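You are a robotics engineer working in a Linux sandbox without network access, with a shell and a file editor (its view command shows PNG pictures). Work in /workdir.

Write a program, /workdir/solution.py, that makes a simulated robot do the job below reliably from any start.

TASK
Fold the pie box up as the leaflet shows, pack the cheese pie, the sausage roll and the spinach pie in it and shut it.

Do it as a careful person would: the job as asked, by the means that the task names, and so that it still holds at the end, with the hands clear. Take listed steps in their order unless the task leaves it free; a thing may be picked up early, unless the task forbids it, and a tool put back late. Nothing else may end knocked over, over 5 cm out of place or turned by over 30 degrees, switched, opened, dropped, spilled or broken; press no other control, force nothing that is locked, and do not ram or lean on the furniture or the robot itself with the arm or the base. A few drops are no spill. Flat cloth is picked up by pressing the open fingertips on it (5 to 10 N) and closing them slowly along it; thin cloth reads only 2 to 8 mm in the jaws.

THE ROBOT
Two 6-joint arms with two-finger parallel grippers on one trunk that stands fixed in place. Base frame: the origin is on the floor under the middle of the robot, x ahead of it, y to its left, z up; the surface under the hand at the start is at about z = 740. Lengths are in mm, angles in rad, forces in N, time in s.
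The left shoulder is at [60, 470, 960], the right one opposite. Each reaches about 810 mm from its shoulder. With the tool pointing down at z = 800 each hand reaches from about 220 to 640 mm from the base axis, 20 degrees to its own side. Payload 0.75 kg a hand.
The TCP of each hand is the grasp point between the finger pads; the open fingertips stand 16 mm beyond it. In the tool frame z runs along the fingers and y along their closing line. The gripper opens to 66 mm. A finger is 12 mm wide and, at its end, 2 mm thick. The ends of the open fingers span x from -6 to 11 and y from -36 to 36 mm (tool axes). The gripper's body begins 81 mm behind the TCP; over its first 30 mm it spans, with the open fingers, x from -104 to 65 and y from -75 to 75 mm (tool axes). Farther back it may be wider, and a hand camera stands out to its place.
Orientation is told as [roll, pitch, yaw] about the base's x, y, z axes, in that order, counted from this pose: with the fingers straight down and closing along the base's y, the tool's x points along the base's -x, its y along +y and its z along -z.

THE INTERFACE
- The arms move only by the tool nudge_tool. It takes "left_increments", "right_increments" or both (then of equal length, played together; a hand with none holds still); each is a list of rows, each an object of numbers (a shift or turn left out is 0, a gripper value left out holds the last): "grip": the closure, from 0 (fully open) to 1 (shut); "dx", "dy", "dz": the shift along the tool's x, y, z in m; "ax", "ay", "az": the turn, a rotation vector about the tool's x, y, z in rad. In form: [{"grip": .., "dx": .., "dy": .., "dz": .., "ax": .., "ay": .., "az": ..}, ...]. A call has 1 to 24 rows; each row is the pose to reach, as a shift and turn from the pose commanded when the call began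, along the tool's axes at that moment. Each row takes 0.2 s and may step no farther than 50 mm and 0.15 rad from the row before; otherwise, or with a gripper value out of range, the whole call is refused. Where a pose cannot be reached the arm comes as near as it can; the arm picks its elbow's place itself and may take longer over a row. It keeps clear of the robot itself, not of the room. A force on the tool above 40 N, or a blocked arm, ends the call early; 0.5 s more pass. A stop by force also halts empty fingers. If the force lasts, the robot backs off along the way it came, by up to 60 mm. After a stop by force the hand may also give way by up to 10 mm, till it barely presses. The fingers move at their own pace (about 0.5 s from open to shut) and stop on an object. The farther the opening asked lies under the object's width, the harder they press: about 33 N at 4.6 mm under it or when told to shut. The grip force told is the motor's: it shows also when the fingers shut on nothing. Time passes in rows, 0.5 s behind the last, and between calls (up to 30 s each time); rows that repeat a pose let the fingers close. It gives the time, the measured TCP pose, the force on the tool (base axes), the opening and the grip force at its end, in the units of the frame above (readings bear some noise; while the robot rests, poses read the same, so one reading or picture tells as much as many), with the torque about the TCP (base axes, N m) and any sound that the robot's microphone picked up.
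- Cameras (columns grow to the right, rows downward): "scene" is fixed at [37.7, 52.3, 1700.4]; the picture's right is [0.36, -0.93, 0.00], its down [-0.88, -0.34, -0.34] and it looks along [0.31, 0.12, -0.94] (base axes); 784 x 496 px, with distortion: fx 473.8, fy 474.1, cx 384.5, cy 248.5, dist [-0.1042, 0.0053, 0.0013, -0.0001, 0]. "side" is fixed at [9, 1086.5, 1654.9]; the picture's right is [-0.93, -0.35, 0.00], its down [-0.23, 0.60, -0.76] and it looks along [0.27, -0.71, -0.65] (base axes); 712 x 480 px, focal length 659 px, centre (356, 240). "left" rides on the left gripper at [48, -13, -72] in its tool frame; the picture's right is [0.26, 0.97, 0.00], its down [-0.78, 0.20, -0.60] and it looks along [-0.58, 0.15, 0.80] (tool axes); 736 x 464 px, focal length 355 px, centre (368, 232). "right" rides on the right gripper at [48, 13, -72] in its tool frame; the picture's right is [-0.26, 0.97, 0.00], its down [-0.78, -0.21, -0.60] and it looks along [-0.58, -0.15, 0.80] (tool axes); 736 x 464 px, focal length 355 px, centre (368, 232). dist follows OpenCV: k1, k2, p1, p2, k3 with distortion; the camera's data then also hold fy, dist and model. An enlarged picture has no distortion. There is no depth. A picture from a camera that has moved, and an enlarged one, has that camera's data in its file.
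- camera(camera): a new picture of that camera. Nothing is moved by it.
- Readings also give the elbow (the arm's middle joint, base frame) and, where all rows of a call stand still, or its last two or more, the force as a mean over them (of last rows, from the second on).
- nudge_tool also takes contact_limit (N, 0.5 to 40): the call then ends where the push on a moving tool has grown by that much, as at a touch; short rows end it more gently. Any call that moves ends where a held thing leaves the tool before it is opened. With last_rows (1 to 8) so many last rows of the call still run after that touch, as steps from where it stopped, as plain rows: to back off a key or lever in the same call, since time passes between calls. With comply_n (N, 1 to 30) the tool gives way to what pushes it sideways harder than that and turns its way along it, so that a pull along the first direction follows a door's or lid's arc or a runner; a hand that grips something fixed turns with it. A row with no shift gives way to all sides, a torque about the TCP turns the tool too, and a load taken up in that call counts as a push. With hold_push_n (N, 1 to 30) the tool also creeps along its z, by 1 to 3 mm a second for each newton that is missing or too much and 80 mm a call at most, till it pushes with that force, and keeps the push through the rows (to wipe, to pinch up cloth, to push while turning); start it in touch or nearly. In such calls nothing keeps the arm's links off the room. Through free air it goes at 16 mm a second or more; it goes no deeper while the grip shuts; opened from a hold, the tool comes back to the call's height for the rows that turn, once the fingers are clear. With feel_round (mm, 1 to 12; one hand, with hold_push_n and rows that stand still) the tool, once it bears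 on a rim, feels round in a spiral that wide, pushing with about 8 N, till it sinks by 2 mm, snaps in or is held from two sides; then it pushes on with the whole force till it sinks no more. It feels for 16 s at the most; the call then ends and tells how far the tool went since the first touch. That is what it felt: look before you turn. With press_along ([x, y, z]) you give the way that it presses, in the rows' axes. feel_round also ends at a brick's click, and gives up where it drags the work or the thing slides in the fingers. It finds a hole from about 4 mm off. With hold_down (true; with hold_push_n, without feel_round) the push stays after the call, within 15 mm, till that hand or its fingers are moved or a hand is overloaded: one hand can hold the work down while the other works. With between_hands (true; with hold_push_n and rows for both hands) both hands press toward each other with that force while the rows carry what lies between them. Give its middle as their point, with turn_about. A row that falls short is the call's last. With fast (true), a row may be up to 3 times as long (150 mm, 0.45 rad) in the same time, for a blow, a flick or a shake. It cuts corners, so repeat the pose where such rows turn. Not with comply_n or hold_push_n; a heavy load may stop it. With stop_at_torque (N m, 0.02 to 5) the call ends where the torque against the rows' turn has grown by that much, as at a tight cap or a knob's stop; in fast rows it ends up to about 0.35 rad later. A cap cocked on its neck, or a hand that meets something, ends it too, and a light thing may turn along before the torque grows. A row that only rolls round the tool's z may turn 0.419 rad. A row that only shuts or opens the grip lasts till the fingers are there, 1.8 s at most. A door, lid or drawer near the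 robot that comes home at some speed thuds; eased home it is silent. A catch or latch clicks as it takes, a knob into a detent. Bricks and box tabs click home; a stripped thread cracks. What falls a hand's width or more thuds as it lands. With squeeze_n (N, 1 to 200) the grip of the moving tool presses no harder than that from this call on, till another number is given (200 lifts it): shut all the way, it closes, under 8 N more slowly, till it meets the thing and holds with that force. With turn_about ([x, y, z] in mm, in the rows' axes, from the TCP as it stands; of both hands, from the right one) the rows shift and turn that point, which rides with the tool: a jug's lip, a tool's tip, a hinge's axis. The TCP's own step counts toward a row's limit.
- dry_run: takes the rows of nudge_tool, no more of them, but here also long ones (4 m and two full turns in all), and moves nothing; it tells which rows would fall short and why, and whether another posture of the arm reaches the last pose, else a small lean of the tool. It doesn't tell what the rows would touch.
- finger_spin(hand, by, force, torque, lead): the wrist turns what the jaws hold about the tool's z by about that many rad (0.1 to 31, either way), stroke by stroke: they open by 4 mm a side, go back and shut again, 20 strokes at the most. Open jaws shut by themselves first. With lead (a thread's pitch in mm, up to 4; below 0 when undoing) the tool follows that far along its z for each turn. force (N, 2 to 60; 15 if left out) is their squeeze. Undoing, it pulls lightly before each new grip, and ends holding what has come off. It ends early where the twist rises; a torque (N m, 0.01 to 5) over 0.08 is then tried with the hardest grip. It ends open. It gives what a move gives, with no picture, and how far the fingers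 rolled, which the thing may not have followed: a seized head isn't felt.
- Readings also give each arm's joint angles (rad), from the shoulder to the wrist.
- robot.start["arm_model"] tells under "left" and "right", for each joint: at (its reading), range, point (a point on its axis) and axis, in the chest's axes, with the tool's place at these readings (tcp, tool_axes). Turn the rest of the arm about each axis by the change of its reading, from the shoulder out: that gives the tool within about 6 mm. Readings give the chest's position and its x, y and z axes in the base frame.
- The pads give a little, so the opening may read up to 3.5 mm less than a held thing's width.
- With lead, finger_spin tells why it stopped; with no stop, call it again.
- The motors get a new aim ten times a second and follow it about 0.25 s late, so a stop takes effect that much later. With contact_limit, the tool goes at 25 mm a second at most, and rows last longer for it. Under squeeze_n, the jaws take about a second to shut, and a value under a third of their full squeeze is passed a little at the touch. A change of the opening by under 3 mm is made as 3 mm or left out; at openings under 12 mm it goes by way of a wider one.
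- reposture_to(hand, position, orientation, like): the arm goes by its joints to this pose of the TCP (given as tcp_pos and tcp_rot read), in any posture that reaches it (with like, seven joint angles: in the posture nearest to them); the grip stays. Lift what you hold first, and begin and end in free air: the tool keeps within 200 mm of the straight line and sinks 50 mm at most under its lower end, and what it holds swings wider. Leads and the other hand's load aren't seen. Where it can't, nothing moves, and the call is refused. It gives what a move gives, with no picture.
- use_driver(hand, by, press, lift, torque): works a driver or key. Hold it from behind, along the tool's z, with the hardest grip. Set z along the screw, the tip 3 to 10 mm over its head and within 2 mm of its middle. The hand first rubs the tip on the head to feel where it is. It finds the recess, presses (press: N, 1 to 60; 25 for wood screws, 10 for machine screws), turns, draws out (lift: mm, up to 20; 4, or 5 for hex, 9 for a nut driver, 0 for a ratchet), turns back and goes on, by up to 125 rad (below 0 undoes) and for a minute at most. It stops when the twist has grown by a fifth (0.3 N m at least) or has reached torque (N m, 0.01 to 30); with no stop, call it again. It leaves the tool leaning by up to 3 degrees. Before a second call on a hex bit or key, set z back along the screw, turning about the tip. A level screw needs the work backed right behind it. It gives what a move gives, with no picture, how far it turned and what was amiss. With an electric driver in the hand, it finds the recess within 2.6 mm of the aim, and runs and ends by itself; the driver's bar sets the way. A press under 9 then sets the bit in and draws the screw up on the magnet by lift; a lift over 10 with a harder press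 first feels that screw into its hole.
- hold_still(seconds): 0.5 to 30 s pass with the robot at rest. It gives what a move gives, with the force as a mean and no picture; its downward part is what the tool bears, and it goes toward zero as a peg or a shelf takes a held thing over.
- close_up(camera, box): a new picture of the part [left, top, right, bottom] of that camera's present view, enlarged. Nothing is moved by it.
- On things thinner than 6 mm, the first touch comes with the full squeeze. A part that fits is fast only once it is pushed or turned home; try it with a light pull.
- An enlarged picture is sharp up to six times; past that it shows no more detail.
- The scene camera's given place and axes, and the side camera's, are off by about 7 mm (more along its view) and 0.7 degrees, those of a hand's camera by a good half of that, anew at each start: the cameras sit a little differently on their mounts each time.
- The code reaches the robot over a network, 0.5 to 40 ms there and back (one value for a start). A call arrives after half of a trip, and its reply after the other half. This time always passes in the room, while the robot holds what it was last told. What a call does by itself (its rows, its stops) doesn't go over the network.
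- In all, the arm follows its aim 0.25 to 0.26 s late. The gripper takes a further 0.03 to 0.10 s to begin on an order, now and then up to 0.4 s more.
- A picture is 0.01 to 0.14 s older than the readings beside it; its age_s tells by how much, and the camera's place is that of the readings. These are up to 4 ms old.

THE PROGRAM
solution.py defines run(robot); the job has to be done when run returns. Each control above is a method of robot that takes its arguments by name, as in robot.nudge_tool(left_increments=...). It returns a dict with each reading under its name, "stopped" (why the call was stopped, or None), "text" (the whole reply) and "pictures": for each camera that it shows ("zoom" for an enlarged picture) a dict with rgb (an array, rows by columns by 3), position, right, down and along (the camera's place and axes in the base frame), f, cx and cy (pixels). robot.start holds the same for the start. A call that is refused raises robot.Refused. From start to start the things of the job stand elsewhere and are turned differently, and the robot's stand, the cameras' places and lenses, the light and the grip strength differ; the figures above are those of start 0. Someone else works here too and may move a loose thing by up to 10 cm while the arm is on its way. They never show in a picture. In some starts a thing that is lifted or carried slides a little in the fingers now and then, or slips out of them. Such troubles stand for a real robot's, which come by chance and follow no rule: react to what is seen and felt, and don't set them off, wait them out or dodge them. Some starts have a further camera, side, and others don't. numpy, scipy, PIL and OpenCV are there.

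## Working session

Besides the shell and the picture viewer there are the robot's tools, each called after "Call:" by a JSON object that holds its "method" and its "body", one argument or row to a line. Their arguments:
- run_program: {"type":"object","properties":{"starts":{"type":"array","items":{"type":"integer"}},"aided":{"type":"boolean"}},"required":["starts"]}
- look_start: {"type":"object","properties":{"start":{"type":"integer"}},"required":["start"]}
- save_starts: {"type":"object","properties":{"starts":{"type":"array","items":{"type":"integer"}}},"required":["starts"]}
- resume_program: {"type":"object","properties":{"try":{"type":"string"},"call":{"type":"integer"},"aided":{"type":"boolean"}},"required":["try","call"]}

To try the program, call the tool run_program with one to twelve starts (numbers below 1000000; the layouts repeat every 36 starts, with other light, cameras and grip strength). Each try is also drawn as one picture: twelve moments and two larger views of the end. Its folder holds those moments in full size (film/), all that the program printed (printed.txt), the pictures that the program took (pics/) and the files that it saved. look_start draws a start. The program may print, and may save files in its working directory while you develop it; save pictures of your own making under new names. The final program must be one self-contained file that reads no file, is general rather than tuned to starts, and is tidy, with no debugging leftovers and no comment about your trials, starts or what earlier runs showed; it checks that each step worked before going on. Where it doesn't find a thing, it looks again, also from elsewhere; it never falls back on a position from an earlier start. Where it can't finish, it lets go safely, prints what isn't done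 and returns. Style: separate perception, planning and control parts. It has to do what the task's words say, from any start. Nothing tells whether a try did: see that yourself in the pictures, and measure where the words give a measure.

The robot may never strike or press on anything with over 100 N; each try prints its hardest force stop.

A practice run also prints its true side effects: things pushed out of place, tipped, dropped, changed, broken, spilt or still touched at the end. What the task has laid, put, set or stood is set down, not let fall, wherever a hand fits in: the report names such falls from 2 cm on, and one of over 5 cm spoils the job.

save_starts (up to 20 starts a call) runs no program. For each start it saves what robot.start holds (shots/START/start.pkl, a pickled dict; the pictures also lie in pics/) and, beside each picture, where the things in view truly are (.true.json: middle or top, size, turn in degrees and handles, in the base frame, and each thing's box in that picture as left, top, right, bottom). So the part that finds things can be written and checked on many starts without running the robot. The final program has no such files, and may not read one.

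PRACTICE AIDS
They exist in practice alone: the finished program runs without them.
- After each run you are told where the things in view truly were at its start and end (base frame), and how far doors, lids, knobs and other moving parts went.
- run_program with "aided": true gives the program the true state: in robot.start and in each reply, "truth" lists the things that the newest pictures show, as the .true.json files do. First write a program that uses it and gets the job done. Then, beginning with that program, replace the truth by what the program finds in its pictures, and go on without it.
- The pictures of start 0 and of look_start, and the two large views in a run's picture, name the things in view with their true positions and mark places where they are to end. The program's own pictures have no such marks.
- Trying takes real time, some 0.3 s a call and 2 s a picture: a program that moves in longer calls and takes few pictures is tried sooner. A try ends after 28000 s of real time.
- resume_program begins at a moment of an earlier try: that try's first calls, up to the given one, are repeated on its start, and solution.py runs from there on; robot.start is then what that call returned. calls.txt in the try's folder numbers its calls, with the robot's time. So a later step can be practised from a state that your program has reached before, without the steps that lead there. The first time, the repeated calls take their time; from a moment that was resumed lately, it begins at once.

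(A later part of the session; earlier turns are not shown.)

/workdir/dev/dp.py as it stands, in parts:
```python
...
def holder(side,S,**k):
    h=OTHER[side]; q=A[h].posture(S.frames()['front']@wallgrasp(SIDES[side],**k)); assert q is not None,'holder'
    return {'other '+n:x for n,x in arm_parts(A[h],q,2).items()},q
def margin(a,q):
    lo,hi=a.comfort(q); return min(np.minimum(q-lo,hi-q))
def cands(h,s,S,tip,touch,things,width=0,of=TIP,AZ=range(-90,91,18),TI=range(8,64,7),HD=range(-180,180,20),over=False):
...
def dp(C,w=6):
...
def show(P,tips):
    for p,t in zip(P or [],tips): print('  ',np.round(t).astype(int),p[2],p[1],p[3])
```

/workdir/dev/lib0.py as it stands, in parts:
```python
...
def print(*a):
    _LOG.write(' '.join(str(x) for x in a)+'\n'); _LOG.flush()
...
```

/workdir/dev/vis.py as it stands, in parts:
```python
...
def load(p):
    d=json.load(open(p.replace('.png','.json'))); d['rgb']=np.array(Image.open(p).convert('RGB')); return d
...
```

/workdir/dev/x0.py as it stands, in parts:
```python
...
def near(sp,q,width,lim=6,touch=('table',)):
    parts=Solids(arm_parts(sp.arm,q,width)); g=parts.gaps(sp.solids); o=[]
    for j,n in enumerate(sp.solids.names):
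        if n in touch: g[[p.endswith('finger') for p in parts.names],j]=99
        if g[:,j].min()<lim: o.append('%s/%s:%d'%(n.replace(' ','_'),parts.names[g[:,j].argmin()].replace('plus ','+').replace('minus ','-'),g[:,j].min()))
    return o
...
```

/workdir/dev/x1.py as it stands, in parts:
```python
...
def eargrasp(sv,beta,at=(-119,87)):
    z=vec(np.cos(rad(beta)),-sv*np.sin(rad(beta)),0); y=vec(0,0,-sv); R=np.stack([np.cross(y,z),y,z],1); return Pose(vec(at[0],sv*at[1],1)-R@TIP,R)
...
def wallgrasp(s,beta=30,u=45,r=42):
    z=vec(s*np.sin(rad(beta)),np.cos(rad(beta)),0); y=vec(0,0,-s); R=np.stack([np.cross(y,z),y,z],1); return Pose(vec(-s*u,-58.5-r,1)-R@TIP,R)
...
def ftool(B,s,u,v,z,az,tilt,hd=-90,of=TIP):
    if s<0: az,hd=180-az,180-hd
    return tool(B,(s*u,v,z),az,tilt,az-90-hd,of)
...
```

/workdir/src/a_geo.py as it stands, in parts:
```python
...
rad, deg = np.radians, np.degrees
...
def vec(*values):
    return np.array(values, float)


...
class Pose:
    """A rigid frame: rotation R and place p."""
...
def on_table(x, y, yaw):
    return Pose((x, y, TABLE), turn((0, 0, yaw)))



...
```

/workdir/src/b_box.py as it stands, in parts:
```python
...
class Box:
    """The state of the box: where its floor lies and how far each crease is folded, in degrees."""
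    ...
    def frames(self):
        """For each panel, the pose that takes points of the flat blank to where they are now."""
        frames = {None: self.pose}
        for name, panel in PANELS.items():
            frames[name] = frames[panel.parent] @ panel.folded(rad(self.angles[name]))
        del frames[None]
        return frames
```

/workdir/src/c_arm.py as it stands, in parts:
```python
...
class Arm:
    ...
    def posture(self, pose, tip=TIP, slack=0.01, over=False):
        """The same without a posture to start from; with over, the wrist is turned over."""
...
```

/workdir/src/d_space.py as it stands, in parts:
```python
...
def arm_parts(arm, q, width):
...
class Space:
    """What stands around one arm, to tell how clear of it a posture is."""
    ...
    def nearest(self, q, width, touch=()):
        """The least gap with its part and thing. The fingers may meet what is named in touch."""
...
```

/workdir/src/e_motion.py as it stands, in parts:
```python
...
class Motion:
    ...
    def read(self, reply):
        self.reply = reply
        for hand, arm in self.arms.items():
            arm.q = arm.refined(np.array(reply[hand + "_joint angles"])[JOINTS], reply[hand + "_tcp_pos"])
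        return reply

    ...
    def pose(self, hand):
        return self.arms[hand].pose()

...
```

View /workdir/pics/leaflet.png

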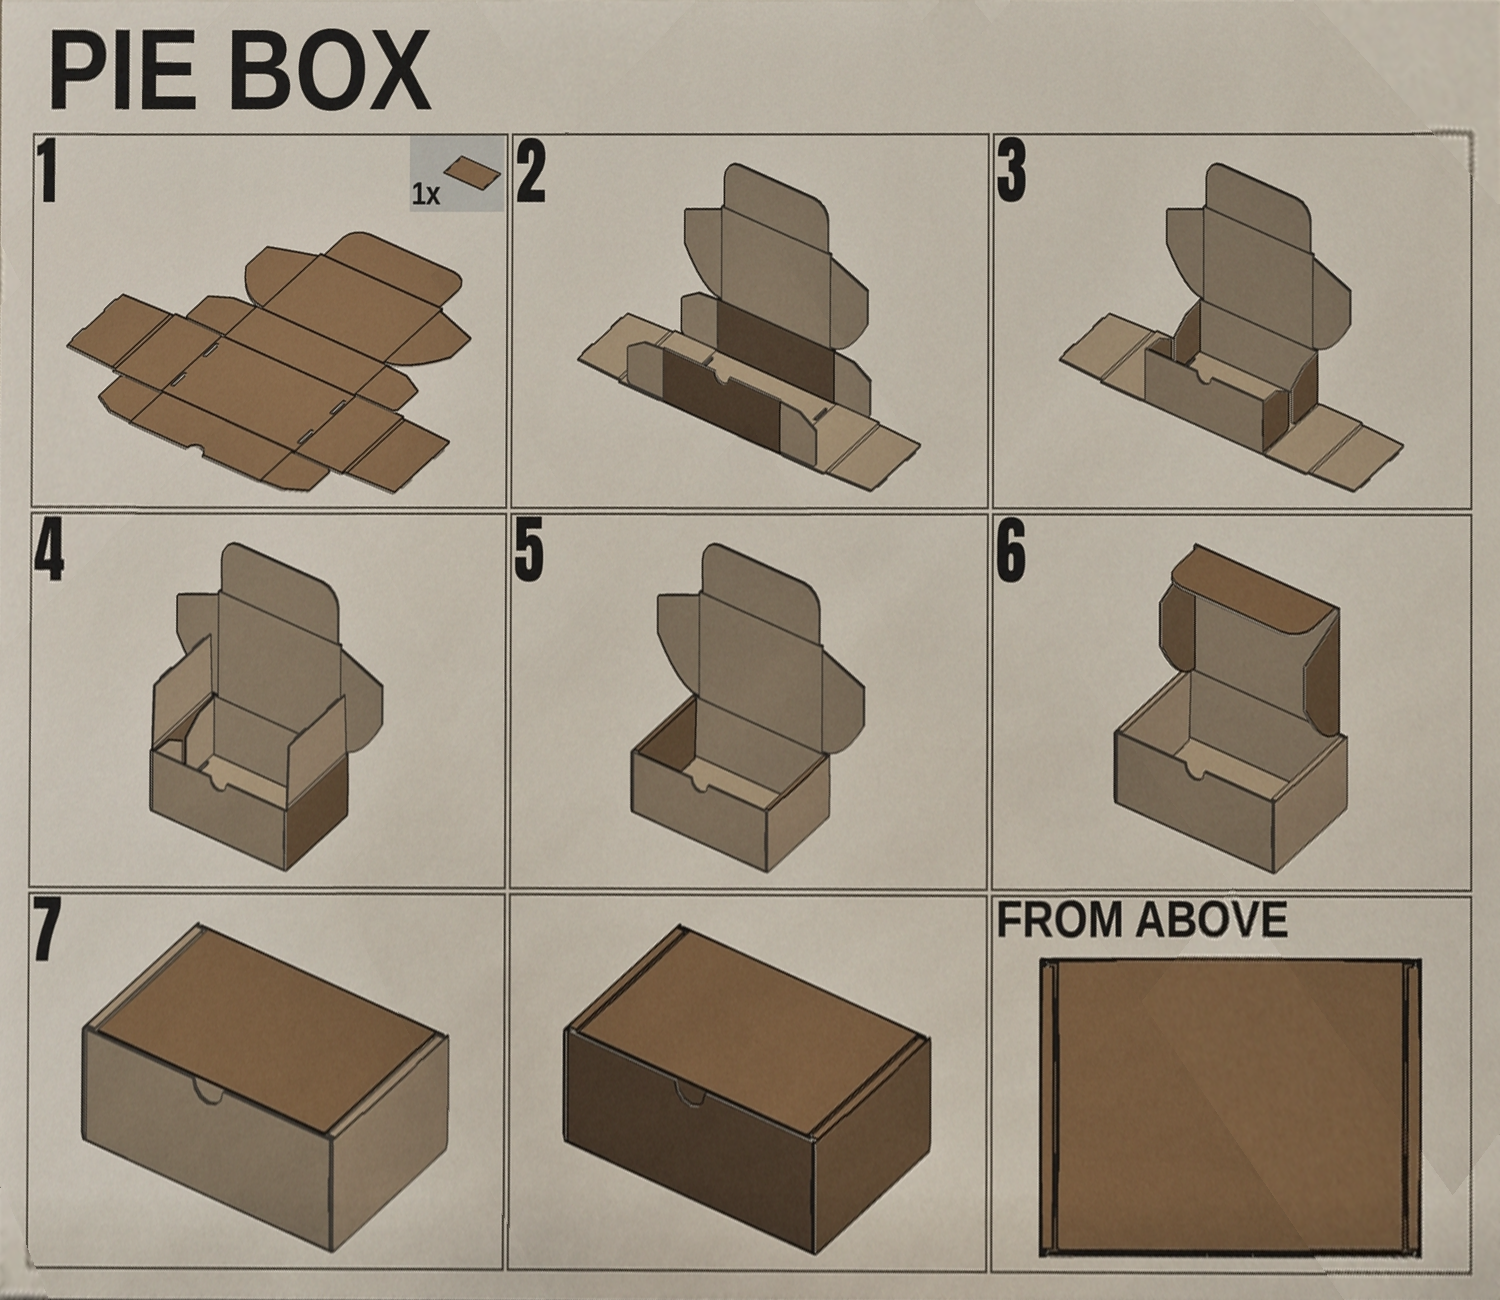

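View /workdir/start0/pics/000_scene.png

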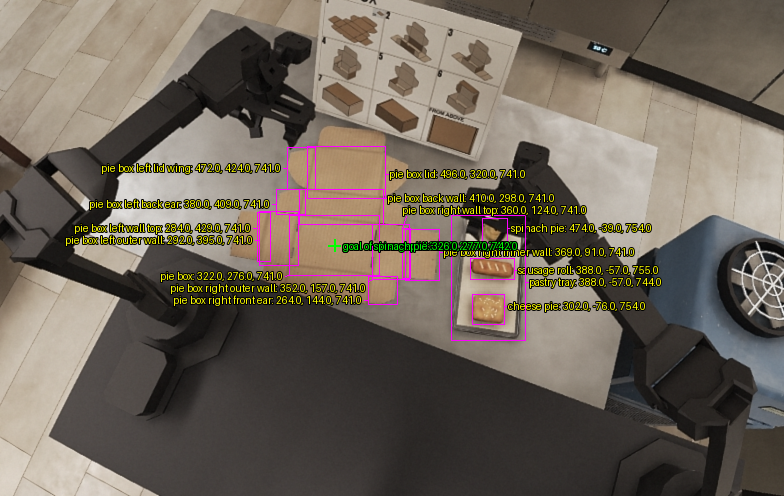

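```bash
cd /workdir && cat dev/fake.py dev/dp.py dev/off.py dev/e14.py lg mk; cat runs/046_start1/log.txt | cut -c1-230; ls runs/046_start1/pics runs/046_start1
```

```text
# kinematic stand-in for the robot: python3 dev/fake.py [x y yaw key=angle ...]
import sys
exec(open('dev/off.py').read())
class Fake:
    class Refused(Exception): pass
    def __init__(s,st,box):
        s.st=st; s.A={h:Arm(h,st) for h in HANDS}; s.q={h:s.A[h].home.copy() for h in HANDS}; s.w={h:66 for h in HANDS}; s.t=0; s.F={h:np.zeros(3) for h in HANDS}; s.box=box
        [setattr(a,'comfort',lambda q,a=a:a.limits.T) for a in s.A.values()]; s.cmd={h:s.A[h].nominal(s.q[h]-s.A[h].lag(s.q[h],0)) for h in HANDS}; s.start={**st,**s.rep()}; s.start['pictures']=st['pictures']
    def rep(s,text=''):
        r={'time_s':s.t,'stopped':None,'text':text,'pictures':{k:s.st['pictures']['scene'] for k in('scene','side','zoom','left','right')}}
        for h in HANDS: r.update({h+'_joint angles':np.insert(s.q[h],2,0).tolist(),h+'_tcp_pos':s.A[h].nominal(s.q[h]).p,h+'_width':s.w[h],h+'_contact_force':s.F[h],h+'_finger_force':0})
        r['truth']=[{'name':'pie box','centre':s.box.pose.p,'yaw':deg(s.box.yaw),'tilt':0}]+[{'name':'pie box '+k,'now':s.box.angles[v]} for k,v in TN.items()]
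        return r
    def to(s,h,P):
        q=s.A[h].solve(P,s.q[h],slack=.02)
        if q is None: return h+' hand out of reach'
        q=q+s.A[h].lag(q,0); s.cmd[h]=P
        A=s.A[h]; tip=min((vec(2,y*s.w[h]/2,16) for y in(-1,1)),key=lambda t:A.nominal(q)(t)[2]); p=A.nominal(q)(tip); s.F[h]=np.zeros(3)
        if p[2]<TABLE+1:
            an=A.nominal(s.q[h])(tip); an[2]=TABLE+1; C=np.stack([A.nominal(A.loaded(q,e,tip))(tip)-p for e in np.eye(3)],1)
            for _ in range(60):
                F=np.linalg.solve(C,an-p)
                if norm(F[:2])<=1.3*F[2]: break
                an[:2]-=0.7*unit(F[:2])
            q=A.loaded(q,F,tip); s.F[h]=F
        s.q[h]=q; return ''
    def nudge_tool(s,hold_push_n=None,**k):
        t=''
        for h in HANDS:
            c=s.cmd[h]
            for r in k.get(h+'_increments',[]):
                t+=s.to(h,c@Pose([1000*r[x] for x in('dx','dy','dz')],turn([r[x] for x in('ax','ay','az')]))); s.w[h]=66*(1-r['grip']) if 'grip' in r else s.w[h]
            if hold_push_n and h+'_increments' in k:
                P=s.A[h].nominal(s.q[h]); z=min(P((2,y*s.w[h]/2,16))[2] for y in(-1,1))
                if z<TABLE+22: s.to(h,s.cmd[h]+vec(0,0,TABLE+2-z))
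        s.t+=0.5+0.2*len(k.get('left_increments') or k['right_increments']); return s.rep(t)
    def reposture_to(s,hand,position,orientation,like=None): s.t+=.7; s.q[hand]=np.array(like)[JOINTS]; return s.rep(s.to(hand,Pose(position,Rotation.from_euler('xyz',orientation).as_matrix()@FINGERS_DOWN)))
    def hold_still(s,seconds): s.t+=seconds; return s.rep()
    def camera(s,**k): return s.rep()
    close_up=camera
a=sys.argv[1:] or ['371','172','-96']
F=Fake(ST,Box(on_table(float(a[0]),float(a[1]),rad(float(a[2]))),{x.split('=')[0].replace('_',' '):float(x.split('=')[1]) for x in a[3:]}))
load_cal=lambda m,c:None
def expect(m,pose=None,**ang): F.box=Box(pose or F.box.pose,{**F.box.angles,**{k.replace('_',' '):v for k,v in ang.items()}}); m.reply['truth']=F.rep()['truth']
_out=[]
log=lambda *a:_out.append(' '.join(str(x) for x in a))
run(F); print('\n'.join(l[:200] for l in _out[-int(os.environ.get('N',3)):]))
# offline: choose finger orientations along a tip path
exec(open('dev/off.py').read())
def tilted(B,s,phi,piv=155):
    p=vec(-s*piv,0,0); R=turn((0,-s*rad(phi),0)); return B@Pose(p-R@p,R)
PASTRY=block(240,600,-400,60,700,767,3000)
def holder(side,S,**k):
    h=OTHER[side]; q=A[h].posture(S.frames()['front']@wallgrasp(SIDES[side],**k)); assert q is not None,'holder'
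    return {'other '+n:x for n,x in arm_parts(A[h],q,2).items()},q
def margin(a,q):
    lo,hi=a.comfort(q); return min(np.minimum(q-lo,hi-q))
def cands(h,s,S,tip,touch,things,width=0,of=TIP,AZ=range(-90,91,18),TI=range(8,64,7),HD=range(-180,180,20),over=False):
    a=A[h]; sp=Space(a,things,S); G=Solids(gripper_parts(width)); fing=np.array([n.endswith('finger') for n in G.names]); out=[]
    sol={**ROOM,**things,**{n:PANELS[n].solid.placed(f) for n,f in S.frames().items()}}; W=Solids(sol); tc=np.array([n in touch for n in W.names]); oth=np.array([n.startswith('other') for n in W.names])
    low=np.array([n=='floor' or n.endswith(('outer','top','inner')) and S.angles[n.split()[0]+' outer']==0 for n in W.names])
    for az in AZ:
        for ti in TI:
            for hd in HD:
                T=ftool(S.pose,s,*tip,az,ti,hd,of); q=a.posture(T,over=over)
                if q is None: continue
                mg=margin(a,q)
                if mg<0.1: continue
                g=Solids({n:p.placed(T) for n,p in gripper_parts(width).items()}).gaps(W); g[:,oth]-=10
                pen=g[np.ix_(fing,tc)].min() if tc.any() else 0; g[np.ix_(fing,tc)]=99; g[np.ix_(fing,low)]+=10; g[fing]+=5
                i,j=np.unravel_index(g.argmin(),g.shape)
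                if g[i,j]>0: out.append((max(0,22-g[i,j])**2/10+max(0,-pen-1)**2/4+max(0,0.4-mg)**2*100,q,(az,ti,hd),'%s/%s %d pen %d mg %.1f'%(W.names[j],G.names[i],g[i,j],pen,mg)))
    return out
def dp(C,w=6):
    cost=np.array([c[0] for c in C[0]]); back=[]
    for a,b in zip(C,C[1:]):
        if not b: print('none at',len(back)+1); return
        d=np.array([c[1] for c in a])[:,None]-np.array([c[1] for c in b])[None]; t=cost[:,None]+w*((d*[1,1,1,1,1,.8])**2).sum(2)*3
        back.append(t.argmin(0)); cost=t.min(0)+[c[0] for c in b]
    i=cost.argmin(); p=[i]; print('cost %.1f'%cost[i])
    for b in back[::-1]: p.insert(0,b[p[0]])
    return [c[i] for c,i in zip(C,p)]
def eartip(sv,a,r=43,z=16,off=5):
    a=rad(a); return (88.5+r*np.cos(a)+off*np.sin(a),sv*(58.5-r*np.sin(a)+off*np.cos(a)),z)
def show(P,tips):
    for p,t in zip(P or [],tips): print('  ',np.round(t).astype(int),p[2],p[1],p[3])
import os,pickle; os.chdir('/tmp'); exec(open('/workdir/solution.py').read()); os.chdir('/workdir')
ST=pickle.load(open('shots/1/start.pkl','rb')); A={h:Arm(h,ST) for h in HANDS}
def go(m):
    hold2(m,'right',(115,88),0,32,0,F=22)
    prime(m,'left','left back ear',85,N=9,down=9,co=0.35,stepa=5,top=60,tilt=7); expect(m,left_back_ear=22)
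    unload(m,'right',(0,-20,50)); home(m,'right')
    def test(T):
        h='left'; w0=85
        for w,wait in((95,30),(75,10),(95,10),(60,10),(95,10),(110,10)):
            mv(m,h,*[T(*x) for x in interp([(w0,0),(w,0)],6)],grip=1); sh(m,h,'held%d'%w); mv(m,h,m.meant(h),rest=3,grip=0.2); sh(m,h,' open')
            m.wait(wait); sh(m,h,' later'); w0=truestate(m).angles['back']; mv(m,h,T(w0,0)); mv(m,h,T(w0,0),grip=1)
    rollwall(m,'back',top=162,test=test)
#!/bin/bash
d=$(ls -d runs/[0-9]* | tail -1); echo $d; cut -c1-${W:-230} $d/log.txt | tail -${1:-60}
python3 dev/mont.py $((10#${d:5:3})) ${2:-3} ${3:-520} 0.75 ${4:-0:} | cut -c1-10 >/dev/null
#!/bin/bash
cat src/a_geo.py src/b_box.py src/c_arm.py src/d_space.py src/e_motion.py dev/x0.py "$@" > solution.py; python3 -m py_compile solution.py
pinch t236 l tip[-38 -63 42] lag[-1 -2 -1] F[-1 -2 0] box(347,196,0,-106) BW=78 FW=84 front/-finger:0 
upright t237 l tip[-37 -58 42] lag[0 -2 -1] F[-0 -4 1] box(345,195,0,-107) BW=78 FW=89 front/+finger:0 
carry t240 l tip[-37 -59 43] lag[-2 -1 -0] F[0 -4 2] box(387,160,43,-101) TILT17 BW=73 FW=90 LI=6 LT=8 front/-finger:0 
be[130,91,27,-22,52,-100,30] t247 r tip[131 92 27] lag[1 1 -1] F[7 -2 -0] box(387,157,44,-102) TILT17 BW=73 FW=89 LT=7 right_back_ear/-finger:0 
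be[130,71,32,-22,52,-100,30] t248 r tip[130 74 33] lag[-1 3 1] F[-7 4 1] box(387,157,44,-102) TILT17 BW=84 FW=89 LT=7 RBE=11 right_back_ear/-finger:0 
be[124,47,38,-22,52,-100,30] t249 r tip[125 51 38] lag[-0 4 -1] F[-5 2 -1] box(387,157,45,-102) TILT17 BW=92 FW=90 RBE=29 right_back_ear/-finger:0 
    near right wing:13 mg 0.27
be[105,30,42,-22,52,-100,30] t250 r tip[108 35 42] lag[2 5 -1] F[7 -2 -2] box(387,157,45,-102) TILT17 BW=91 FW=90 RBE=64 right_back_ear/-finger:1 
    near right wing:4 mg 0.34
be[76,28,43,-28,50,-100,30] t252 r tip[79 29 43] lag[2 0 -1] F[7 -1 -2] box(387,157,43,-101) TILT17 BW=76 FW=89 LT=7 RBE=110 right_back_ear/-finger:2 
    near right wing:9 mg 0.25
be[54,43,38,-28,50,-100,30] t253 r tip[55 42 38] lag[1 -1 -1] F[9 -4 -2] box(388,157,43,-101) TILT17 BW=71 FW=89 RBE=149 right_back_ear/-finger:1 
dwell t261 r tip[65 43 27] lag[0 -0 -0] F[5 -2 -1] box(388,157,43,-101) TILT17 BW=69 FW=89 RBE=148 right_back_ear/-finger:0 
[80,8,62,-28,50,-100,30] t263 r tip[79 8 63] lag[-1 -0 1] F[-8 3 1] box(388,156,43,-101) TILT17 BW=67 FW=89 LT=7 RBE=88 
[125,-15,85,-15,46,-95,0] t265 r tip[125 -16 82] lag[-0 -1 -3] F[-5 0 0] box(388,156,43,-102) TILT17 BW=67 FW=89 LT=7 RBE=88 
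[140,-82,85,0,42,-95,0] t267 r tip[138 -81 85] lag[-2 1 0] F[-6 1 1] box(387,156,43,-102) TILT17 BW=67 FW=89 LBE=4 LT=7 RBE=88 
fe[130,-80,28,0,42,-95,0] t268 r tip[129 -80 31] lag[-1 -0 3] F[-1 0 2] box(387,156,43,-102) TILT17 BW=67 FW=89 LBE=4 LT=7 RBE=88 
fe[126,-38,28,0,42,-95,0] t270 r tip[125 -43 28] lag[-1 -5 -0] F[6 -4 -1] box(388,156,43,-101) TILT17 BW=67 FW=88 LBE=4 LT=7 RBE=88 RFE=33 right_front_ear/-finger:0 
fe[103,-19,28,0,44,-95,0] t271 r tip[104 -21 26] lag[1 -2 -2] F[7 -3 -2] box(389,156,43,-101) TILT17 BW=67 FW=88 LBE=4 LT=7 RBE=88 RFE=75 right_front_ear/-finger:1 
fe[75,-18,28,5,46,-95,0] t272 r tip[77 -17 27] lag[2 1 -1] F[8 -4 -2] box(388,156,43,-101) TILT17 BW=67 FW=88 LBE=4 LT=7 RBE=88 RFE=115 right_front_ear/-finger:2 
fe[55,-32,30,15,48,-95,0] t273 r tip[57 -31 30] lag[2 1 -0] F[9 -3 -2] box(388,156,43,-102) TILT17 BW=67 FW=88 LBE=4 LT=7 RBE=88 RFE=148 right_front_ear/-finger:0 
dwell t282 r tip[56 -31 31] lag[1 1 1] F[5 -2 -2] box(387,156,42,-102) TILT17 BW=67 FW=88 LBE=4 LT=7 RBE=88 RFE=148 right_front_ear/-finger:0 
[78,-18,50,0,46,-95,0] t283 r tip[77 -18 52] lag[-1 0 2] F[-8 4 2] box(387,156,42,-102) TILT17 BW=67 FW=88 LT=6 RBE=88 RFE=116 right_front_ear/-finger:2 
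[130,-25,80,-10,44,-95,0] t285 r tip[132 -23 81] lag[2 2 1] F[-5 2 1] box(387,155,42,-102) TILT17 BW=67 FW=88 LT=6 RBE=88 RFE=88 
carry t288 l tip[-35 -61 43] lag[-0 -2 -0] F[-0 -0 -2] box(363,93,32,-92) TILT12 BW=67 FW=87 LBE=5 LT=4 RBE=88 RFE=88 front/-finger:0 
up[255,-25,-42,10,44,-122,0] t292 r tip[255 -24 -41] lag[-0 1 1] F[0 0 2] box(364,93,32,-92) TILT12 BW=67 FW=87 LBE=5 LI=4 LT=4 RFE=88 
up[212,-25,-42,10,44,-122,0] t293 r tip[218 -21 -45] lag[6 4 -3] F[8 -2 1] box(366,96,30,-91) TILT11 BW=67 FW=87 LBE=4 LT=3 RFE=88 right_inner/-finger:1 
up[208,-25,-10,10,44,-122,0] t294 r tip[211 -22 -12] lag[3 3 -2] F[2 0 -3] box(365,95,29,-92) TILT11 BW=67 FW=86 LBE=4 LT=3 RBE=88 RFE=88 RI=10 RO=7 RT=10 right_inner/-finger:2 
up[196,-25,18,10,44,-122,0] t296 r tip[198 -24 18] lag[2 1 -0] F[2 0 -3] box(365,95,29,-92) TILT11 BW=67 FW=86 LBE=4 LT=3 RBE=88 RFE=88 RI=15 RO=15 RT=17 right_inner/-finger:4 
up[165,-25,42,10,44,-122,0] t297 r tip[167 -24 41] lag[2 1 -1] F[4 -3 -1] box(365,95,29,-92) TILT11 BW=67 FW=85 LBE=4 LT=3 RBE=88 RFE=88 RI=15 RO=19 RT=42 right_inner/-finger:5 
up[128,-25,52,10,44,-122,0] t298 r tip[130 -24 51] lag[2 1 -1] F[5 -4 -0] box(365,95,27,-92) TILT11 BW=67 FW=84 RBE=88 RFE=88 RI=5 RO=61 RT=24 right_outer/-finger:4 right_top/-finger:4 
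up[98,-22,55,10,44,-122,0] t300 r tip[100 -21 56] lag[2 0 1] F[5 -4 1] box(365,96,26,-92) TILT11 BW=67 FW=84 RBE=88 RFE=89 RI=3 RO=88 RT=21 right_outer/-finger:2 right_top/-finger:3 right_inner/-finger:5 
over[95,-20,98,0,46,-100,55] t302 r tip[95 -18 98] lag[0 2 -0] F[-5 3 0] box(366,96,26,-91) TILT11 BW=67 FW=84 RBE=88 RFE=88 RI=4 RO=82 RT=22 right_inner/-finger:5 
over[55,-18,98,-20,40,-90,66] t303 r tip[57 -16 96] lag[1 1 -2] F[7 -3 -1] box(366,96,27,-91) TILT11 BW=67 FW=83 RBE=95 RFE=91 RI=12 RO=90 RT=39 right_inner/-finger:0 
over[42,-15,70,-40,24,-90,66] t304 r tip[42 -18 71] lag[-1 -3 1] F[7 -4 -1] box(366,96,27,-91) TILT11 BW=67 FW=83 RBE=95 RFE=93 RI=46 RO=90 RT=36 right_inner/-finger:0 
    near mg 0.10
down[48,-12,42,-60,15,-90,52] t306 r tip[46 -16 47] lag[-2 -4 4] F[8 -4 0] box(363,97,19,-92) TILT11 BW=67 FW=79 RBE=92 RFE=90 RI=77 RO=90 RT=23 right_outer/+finger:5 right_inner/-finger:0 
    near mg 0.02
down[70,-10,25,-75,12,-90,25] t307 r tip[67 -12 34] lag[-2 -2 9] F[10 -6 4] box(363,102,13,-92) TILT13 BW=67 FW=76 RBE=92 RFE=92 RI=94 RO=90 RT=11 right_outer/+finger:2 right_inner/-finger:0 
squeeze t309 r tip[85 -11 32] lag[-3 -3 10] F[1 -1 4] box(362,103,15,-92) TILT10 BW=67 FW=79 RBE=88 RFE=89 RI=80 RO=88 RT=21 right_front_ear/+finger:-2 right_outer/+finger:-3 right_top/+finger:-3 right_inner/+finger:0 
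0.0 : 0.0
right_finger_force: 2.0
right_joint angles: [1.127, 1.082, 0.0, 0.559, -0.279, 1.641, -2.04]
right_elbow: [184.9, -205.0, 1047.8]
right joints allow a turn about the tool's z of: [5.061, -0.873]
chest position: [-0.1, -0.1, 960.0]
chest axes: [[1.0, 0.0, 0.0], [0.0, 1.0, 0.0], [0.0, 0.0, 1.0]]
off t311 r tip[92 -19 97] lag[-0 1 2] F[-9 4 1] box(364,107,16,-91) TILT10 BW=68 FW=80 RBE=87 RFE=87 RI=49 RO=50 RT=19 right_inner/+finger:0 
 t313 r tip[92 -19 96] lag[-0 1 1] F[-9 4 3] box(364,107,16,-91) TILT10 BW=68 FW=80 RBE=87 RFE=87 RI=49 RO=50 RT=19 right_inner/+finger:0 
runs/046_start1:
calls.txt
film
film.png
log.txt
pics
printed.txt
solution.py

runs/046_start1/pics:
144_scene.json
144_scene.png
163_scene.json
163_scene.png
164_zoom.json
164_zoom.png
175_zoom.json
175_zoom.png
189_zoom.json
189_zoom.png
193_zoom.json
193_zoom.png
196_zoom.json
196_zoom.png
200_zoom.json
200_zoom.png
201_scene.json
201_scene.png
```

```bash
cd /workdir
cat > /tmp/t5.py <<'E'
exec(open('dev/dp.py').read())
B=on_table(371,172,rad(-96))
for u in (40,65):
  C=[];tips=[]
  for w,e in((135,-22),(162,-34)):
    S=Box(B,{'back':w,'left back ear':e,'right back ear':e*0.6}); T=S.frames()['left back ear']@eargrasp(1,27); q=A['left'].posture(T,over=True,slack=0.2); print(q, Space(A['left'],{},S).nearest(q,2,('left back ear',)))
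    th={'other '+n:x for n,x in arm_parts(A['left'],q,2).items()}
    tip=Box(Pose(),{'back':w}).frames()['back']((u,58.5+48,-3)); tips.append(tip)
    C.append(cands('right',1,S,tip,('back',),th,AZ=range(-60,61,15),TI=range(15,50,7)))
  show(dp(C),tips)
E
python3 /tmp/t5.py
```

```text
[ 0.   0.7  2.  -1.8 -1.  -0.4] (19.0968017578125, 'rail', 'table')
[ 0.1  0.6  2.2 -1.5 -0.8 -1.1] (21.163482666015625, 'plus finger', 'back')
cost 65.9
   [40 27 38] (0, 43, 80) [1.  1.  1.  0.7 0.5 0.7] right wing/camera 1 pen 0 mg 0.1
   [40 14 20] (0, 43, 80) [1.  1.  1.1 0.8 0.5 0.7] lid/minus finger 10 pen 0 mg 0.1
[ 0.   0.7  2.  -1.8 -1.  -0.4] (19.0968017578125, 'rail', 'table')
[ 0.1  0.6  2.2 -1.5 -0.8 -1.1] (21.163482666015625, 'plus finger', 'back')
cost 38.5
   [65 27 38] (15, 36, -160) [ 0.9  1.1  0.9  0.6  0.9 -1.2] right back ear/plus finger 10 pen 0 mg 0.1
   [65 14 20] (15, 36, -180) [ 0.9  1.1  0.9  0.6  0.8 -0.9] right back ear/plus finger 13 pen 0 mg 0.1
```

```bash
cd /workdir && cat > /tmp/t6.py <<'E'
import json,glob
for n in range(20):
    t=json.load(open(glob.glob('shots/%d/pics/*scene.true.json'%n)[0]))
    t=t if isinstance(t,list) else t['things']
    d={x['name']:x for x in t}
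    f=lambda k:'%s(%d,%d,%d)'%(k[:5],*d[k]['centre'][:2],d[k].get('yaw',0)) if k in d else k[:5]+'?'
    print(n,f('pie box'),f('pastry tray'),[f(k) for k in d if 'leaf' in k],[k for k in d if not k.startswith('pie box') and k not in('pastry tray','cheese pie','spinach pie','sausage roll')])
E
python3 /tmp/t6.py
```

```text
0 pie b(322,276,-76) pastr(388,-57,-78) [] []
1 pie b(371,172,-96) pastr(455,-255,54) [] []
2 pie b(310,160,-111) pastr(382,-193,-175) [] []
3 pie b(343,175,-70) pastr(381,-159,-163) [] []
4 pie b(361,217,-76) pastr(408,-161,-85) [] []
5 pie b(319,163,-57) pastr(363,-197,-124) [] []
6 pie b(361,111,-65) pastr(455,-234,106) [] []
7 pie b(301,275,-129) pastr? [] []
8 pie b(362,20,-126) pastr? [] []
9 pie b(384,315,-69) pastr? [] []
10 pie b(351,91,-82) pastr(388,-267,-109) [] []
11 pie b(345,310,-81) pastr(450,-110,-70) [] []
12 pie b(372,92,-66) pastr(422,-263,-169) [] ['dehumidifier fan']
13 pie b(361,277,-72) pastr(354,-155,161) [] []
14 pie b(307,180,-98) pastr(459,-136,-114) [] []
15 pie b(361,146,-85) pastr(409,-246,73) [] []
16 pie b(308,130,-88) pastr(363,-268,-101) [] []
17 pie b(318,54,-116) pastr(355,-257,-105) [] []
18 pie b(402,286,-104) pastr? [] []
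19 pie b(295,202,-95) pastr(443,-72,-75) [] []
```

View /workdir/pics/lay.png

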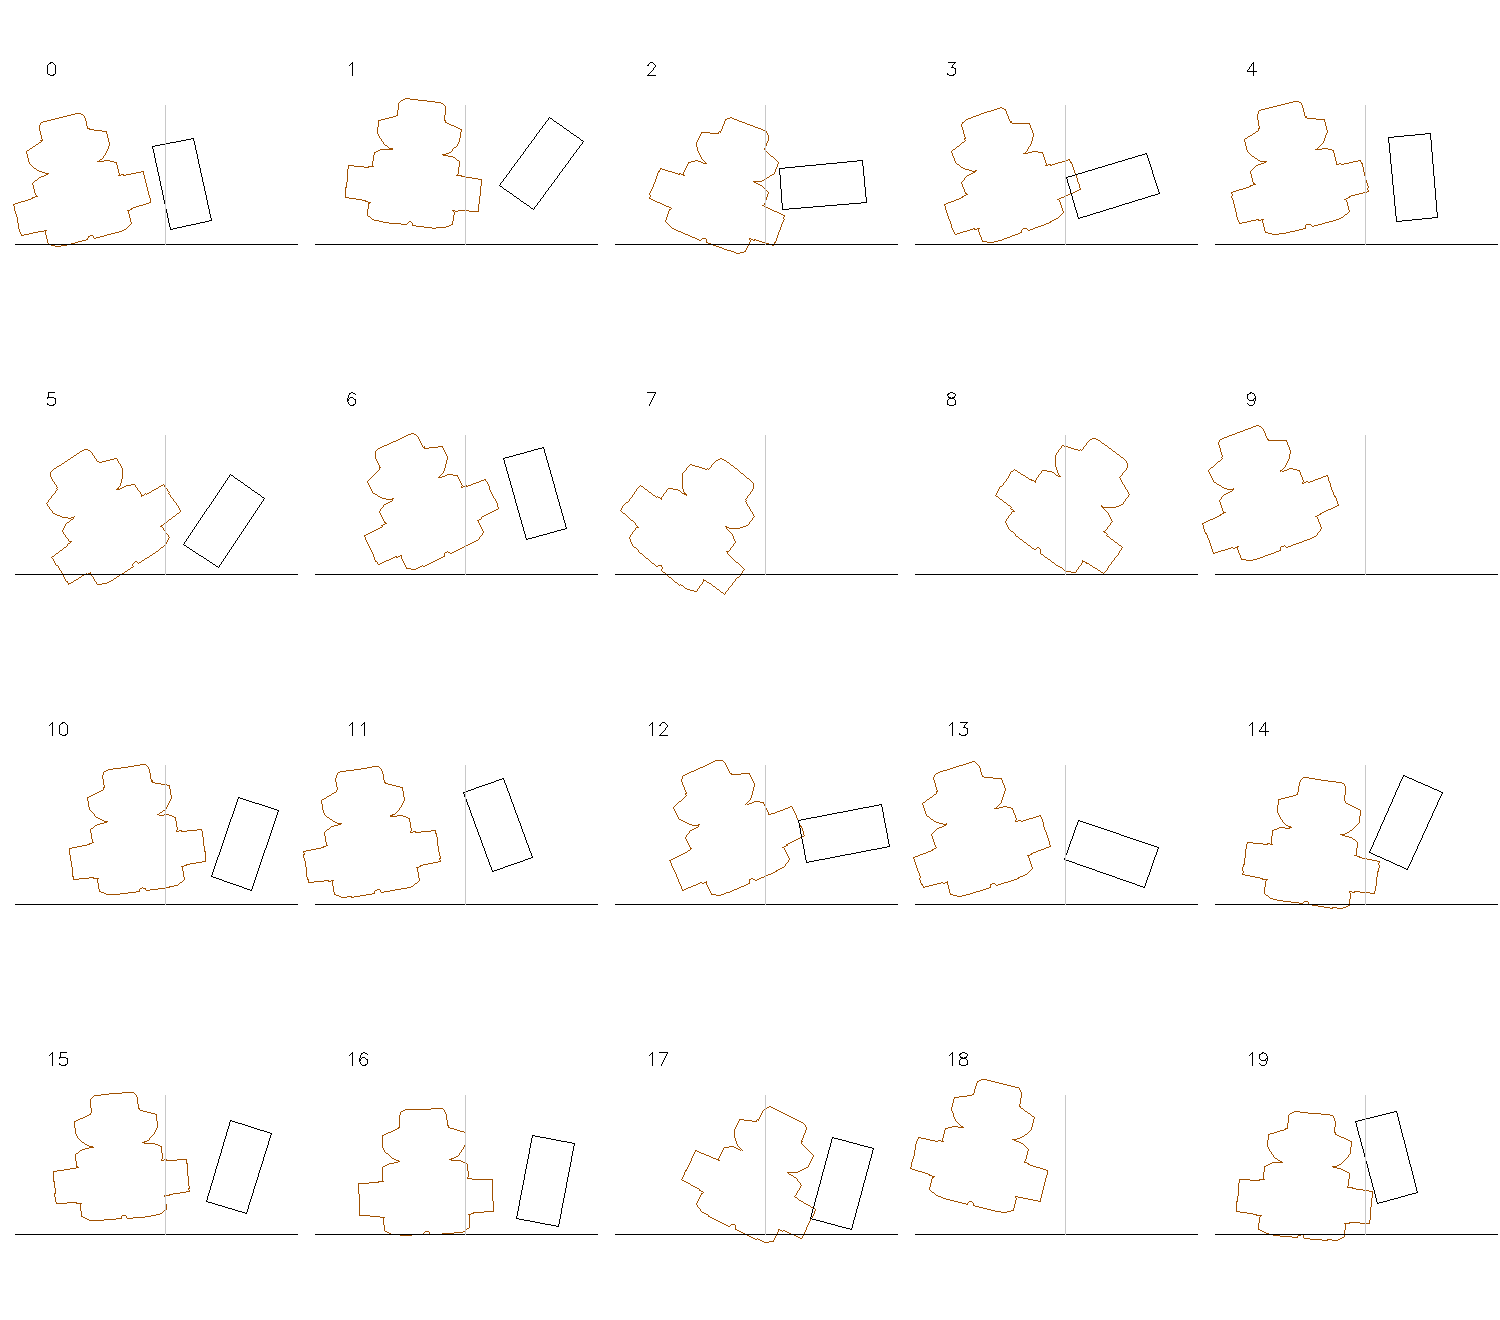

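```bash
cd /workdir
cat > /tmp/t7.py <<'E'
exec(open('dev/dp.py').read())
import sys
def c2(S,tip,w,things,AZ,TI,eps,touch):
    out=[]
    for c in cands('right',1,S,tip,touch,things,w,vec(2,-w/2,16),AZ,TI,range(-130,-49,20)): out.append(c)
    return out
for pose in((365,165,-70),(365,165,-85),(380,165,-100),(350,165,-55)):
  B=on_table(pose[0],pose[1],rad(pose[2])); S=Box(B,{'back':86,'front':90,'right back ear':88,'right front ear':88,'right outer':90,'right top':90,'right inner':90,'left back ear':12})
  th,q=holder('right',S,u=35,beta=25); print(pose)
  for lam in(15,22,29,36):
    for hd in(-90,90):
      T=ftool(B,1,88.5,-2,25,-90,lam,hd); q=A['right'].posture(T)
      if q is not None: print('  ',lam,hd,q,'mg %.2f'%margin(A['right'],q),Space(A['right'],th,S).nearest(q,10,('right outer','right top','right inner','right back ear','right front ear')),[x for x in near(Space(A['right'],th,S),q,50,15) if 'right_' not in x or 'wing' in x])
E
python3 /tmp/t7.py
```

```text
Traceback (most recent call last):
  File "/tmp/t7.py", line 9, in <module>
    th,q=holder('right',S,u=35,beta=25); print(pose)
         ~~~~~~^^^^^^^^^^^^^^^^^^^^^^^^
  File "<string>", line 7, in holder
AssertionError: holder
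```

```bash
cd /workdir && cat > /tmp/t7.py <<'E'
exec(open('dev/dp.py').read())
import sys
np.set_printoptions(precision=2)
for pose in((365,165,-70),(365,165,-80),(365,165,-90),(380,165,-100),(350,165,-55)):
  B=on_table(pose[0],pose[1],rad(pose[2])); S=Box(B,{'back':86,'front':90,'right back ear':88,'right front ear':88,'right outer':90,'right top':90,'right inner':90,'left back ear':12})
  th={}
  for b in(25,15,35,5):
    q=A['left'].posture(S.frames()['front']@wallgrasp(1,u=35,beta=b)); print(pose,b,q)
    if q is not None: th,q=holder('right',S,u=35,beta=b); break
  for lam in(15,22,29,36):
    for hd in(-90,90):
      T=ftool(B,1,88.5,-2,25,-90,lam,hd); q=A['right'].posture(T)
      if q is not None: print('  ',lam,hd,q,'mg %.2f'%margin(A['right'],q),[x for x in near(Space(A['right'],th,S),q,50,15) if 'right_' not in x or 'wing' in x])
E
python3 /tmp/t7.py
```

```text
(365, 165, -70) 25 None
(365, 165, -70) 15 [0.83 0.29 2.21 0.25 0.41 2.53]
   22 -90 [ 1.12  1.09  0.76 -0.31  1.03 -2.25] mg 0.07 ['other_camera/rail:10', 'front/-finger:8']
   22 90 [ 1.11  1.1   0.72 -0.3   1.05  0.88] mg 0.06 ['other_camera/rail:10', 'lid/housing:1', 'tuck/housing:6', 'right_wing/housing:1']
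   29 -90 [ 1.15  1.02  0.93 -0.47  0.87 -2.1 ] mg 0.14 ['other_camera/rail:11', 'front/-knuckle:0']
   29 90 [ 1.14  1.03  0.91 -0.46  0.89  1.03] mg 0.13 ['other_camera/rail:11', 'front/+knuckle:9']
   36 -90 [ 1.17  0.99  1.06 -0.68  0.76 -1.9 ] mg 0.17 ['other_camera/rail:10', 'front/-knuckle:-7']
   36 90 [ 1.17  0.99  1.04 -0.67  0.77  1.23] mg 0.17 ['other_camera/rail:10', 'front/+knuckle:1']
(365, 165, -80) 25 [0.7  0.27 2.32 0.94 0.34 1.57]
   22 -90 [ 1.15  1.1   0.74 -0.36  1.11 -2.04] mg 0.06 ['front/-finger:8']
   22 90 [ 1.15  1.11  0.71 -0.35  1.12  1.09] mg 0.05 ['lid/housing:1', 'tuck/housing:6', 'right_wing/housing:1']
   29 -90 [ 1.19  1.05  0.88 -0.51  0.99 -1.89] mg 0.11 ['deck/housing:12', 'front/-knuckle:0']
   29 90 [ 1.18  1.05  0.86 -0.51  1.    1.24] mg 0.11 ['front/+knuckle:9']
   36 -90 [ 1.22  1.02  0.98 -0.7   0.92 -1.72] mg 0.14 ['deck/housing:4', 'front/-knuckle:-7']
   36 90 [ 1.22  1.03  0.97 -0.69  0.92  1.4 ] mg 0.13 ['front/+knuckle:1']
(365, 165, -90) 25 [0.62 0.29 2.29 0.89 0.46 1.4 ]
   22 -90 [ 1.19  1.14  0.66 -0.38  1.22 -1.84] mg 0.03 ['front/-finger:8']
   22 90 [ 1.18  1.14  0.64 -0.38  1.23  1.29] mg 0.02 ['lid/housing:1', 'tuck/housing:6', 'right_wing/housing:1']
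   29 -90 [ 1.23  1.1   0.77 -0.53  1.14 -1.72] mg 0.06 ['deck/housing:2', 'front/-knuckle:0']
   29 90 [ 1.22  1.11  0.76 -0.52  1.15  1.41] mg 0.06 ['front/+knuckle:9']
   36 -90 [ 1.26  1.09  0.85 -0.68  1.1  -1.59] mg 0.07 ['deck/housing:-10', 'front/-knuckle:-7']
   36 90 [ 1.26  1.09  0.84 -0.68  1.1   1.54] mg 0.07 ['front/+knuckle:1']
(380, 165, -100) 25 [0.53 0.34 2.18 0.78 0.6  1.28]
(350, 165, -55) 25 None
(350, 165, -55) 15 None
(350, 165, -55) 35 None
(350, 165, -55) 5 None
   22 -90 [ 1.08  1.08  0.77 -0.21  0.95 -2.57] mg 0.08 ['front/-finger:8']
   22 90 [ 1.08  1.1   0.73 -0.21  0.98  0.56] mg 0.06 ['lid/housing:1', 'tuck/housing:6', 'right_wing/housing:1']
   29 -90 [ 1.1   1.    0.98 -0.35  0.74 -2.44] mg 0.16 ['front/-knuckle:0']
   29 90 [ 1.1   1.01  0.95 -0.34  0.76  0.69] mg 0.15 ['front/+knuckle:9']
   36 -90 [ 1.12  0.95  1.13 -0.57  0.57 -2.22] mg 0.21 ['front/-knuckle:-7']
   36 90 [ 1.12  0.96  1.11 -0.55  0.58  0.9 ] mg 0.20 ['front/+knuckle:1']
```

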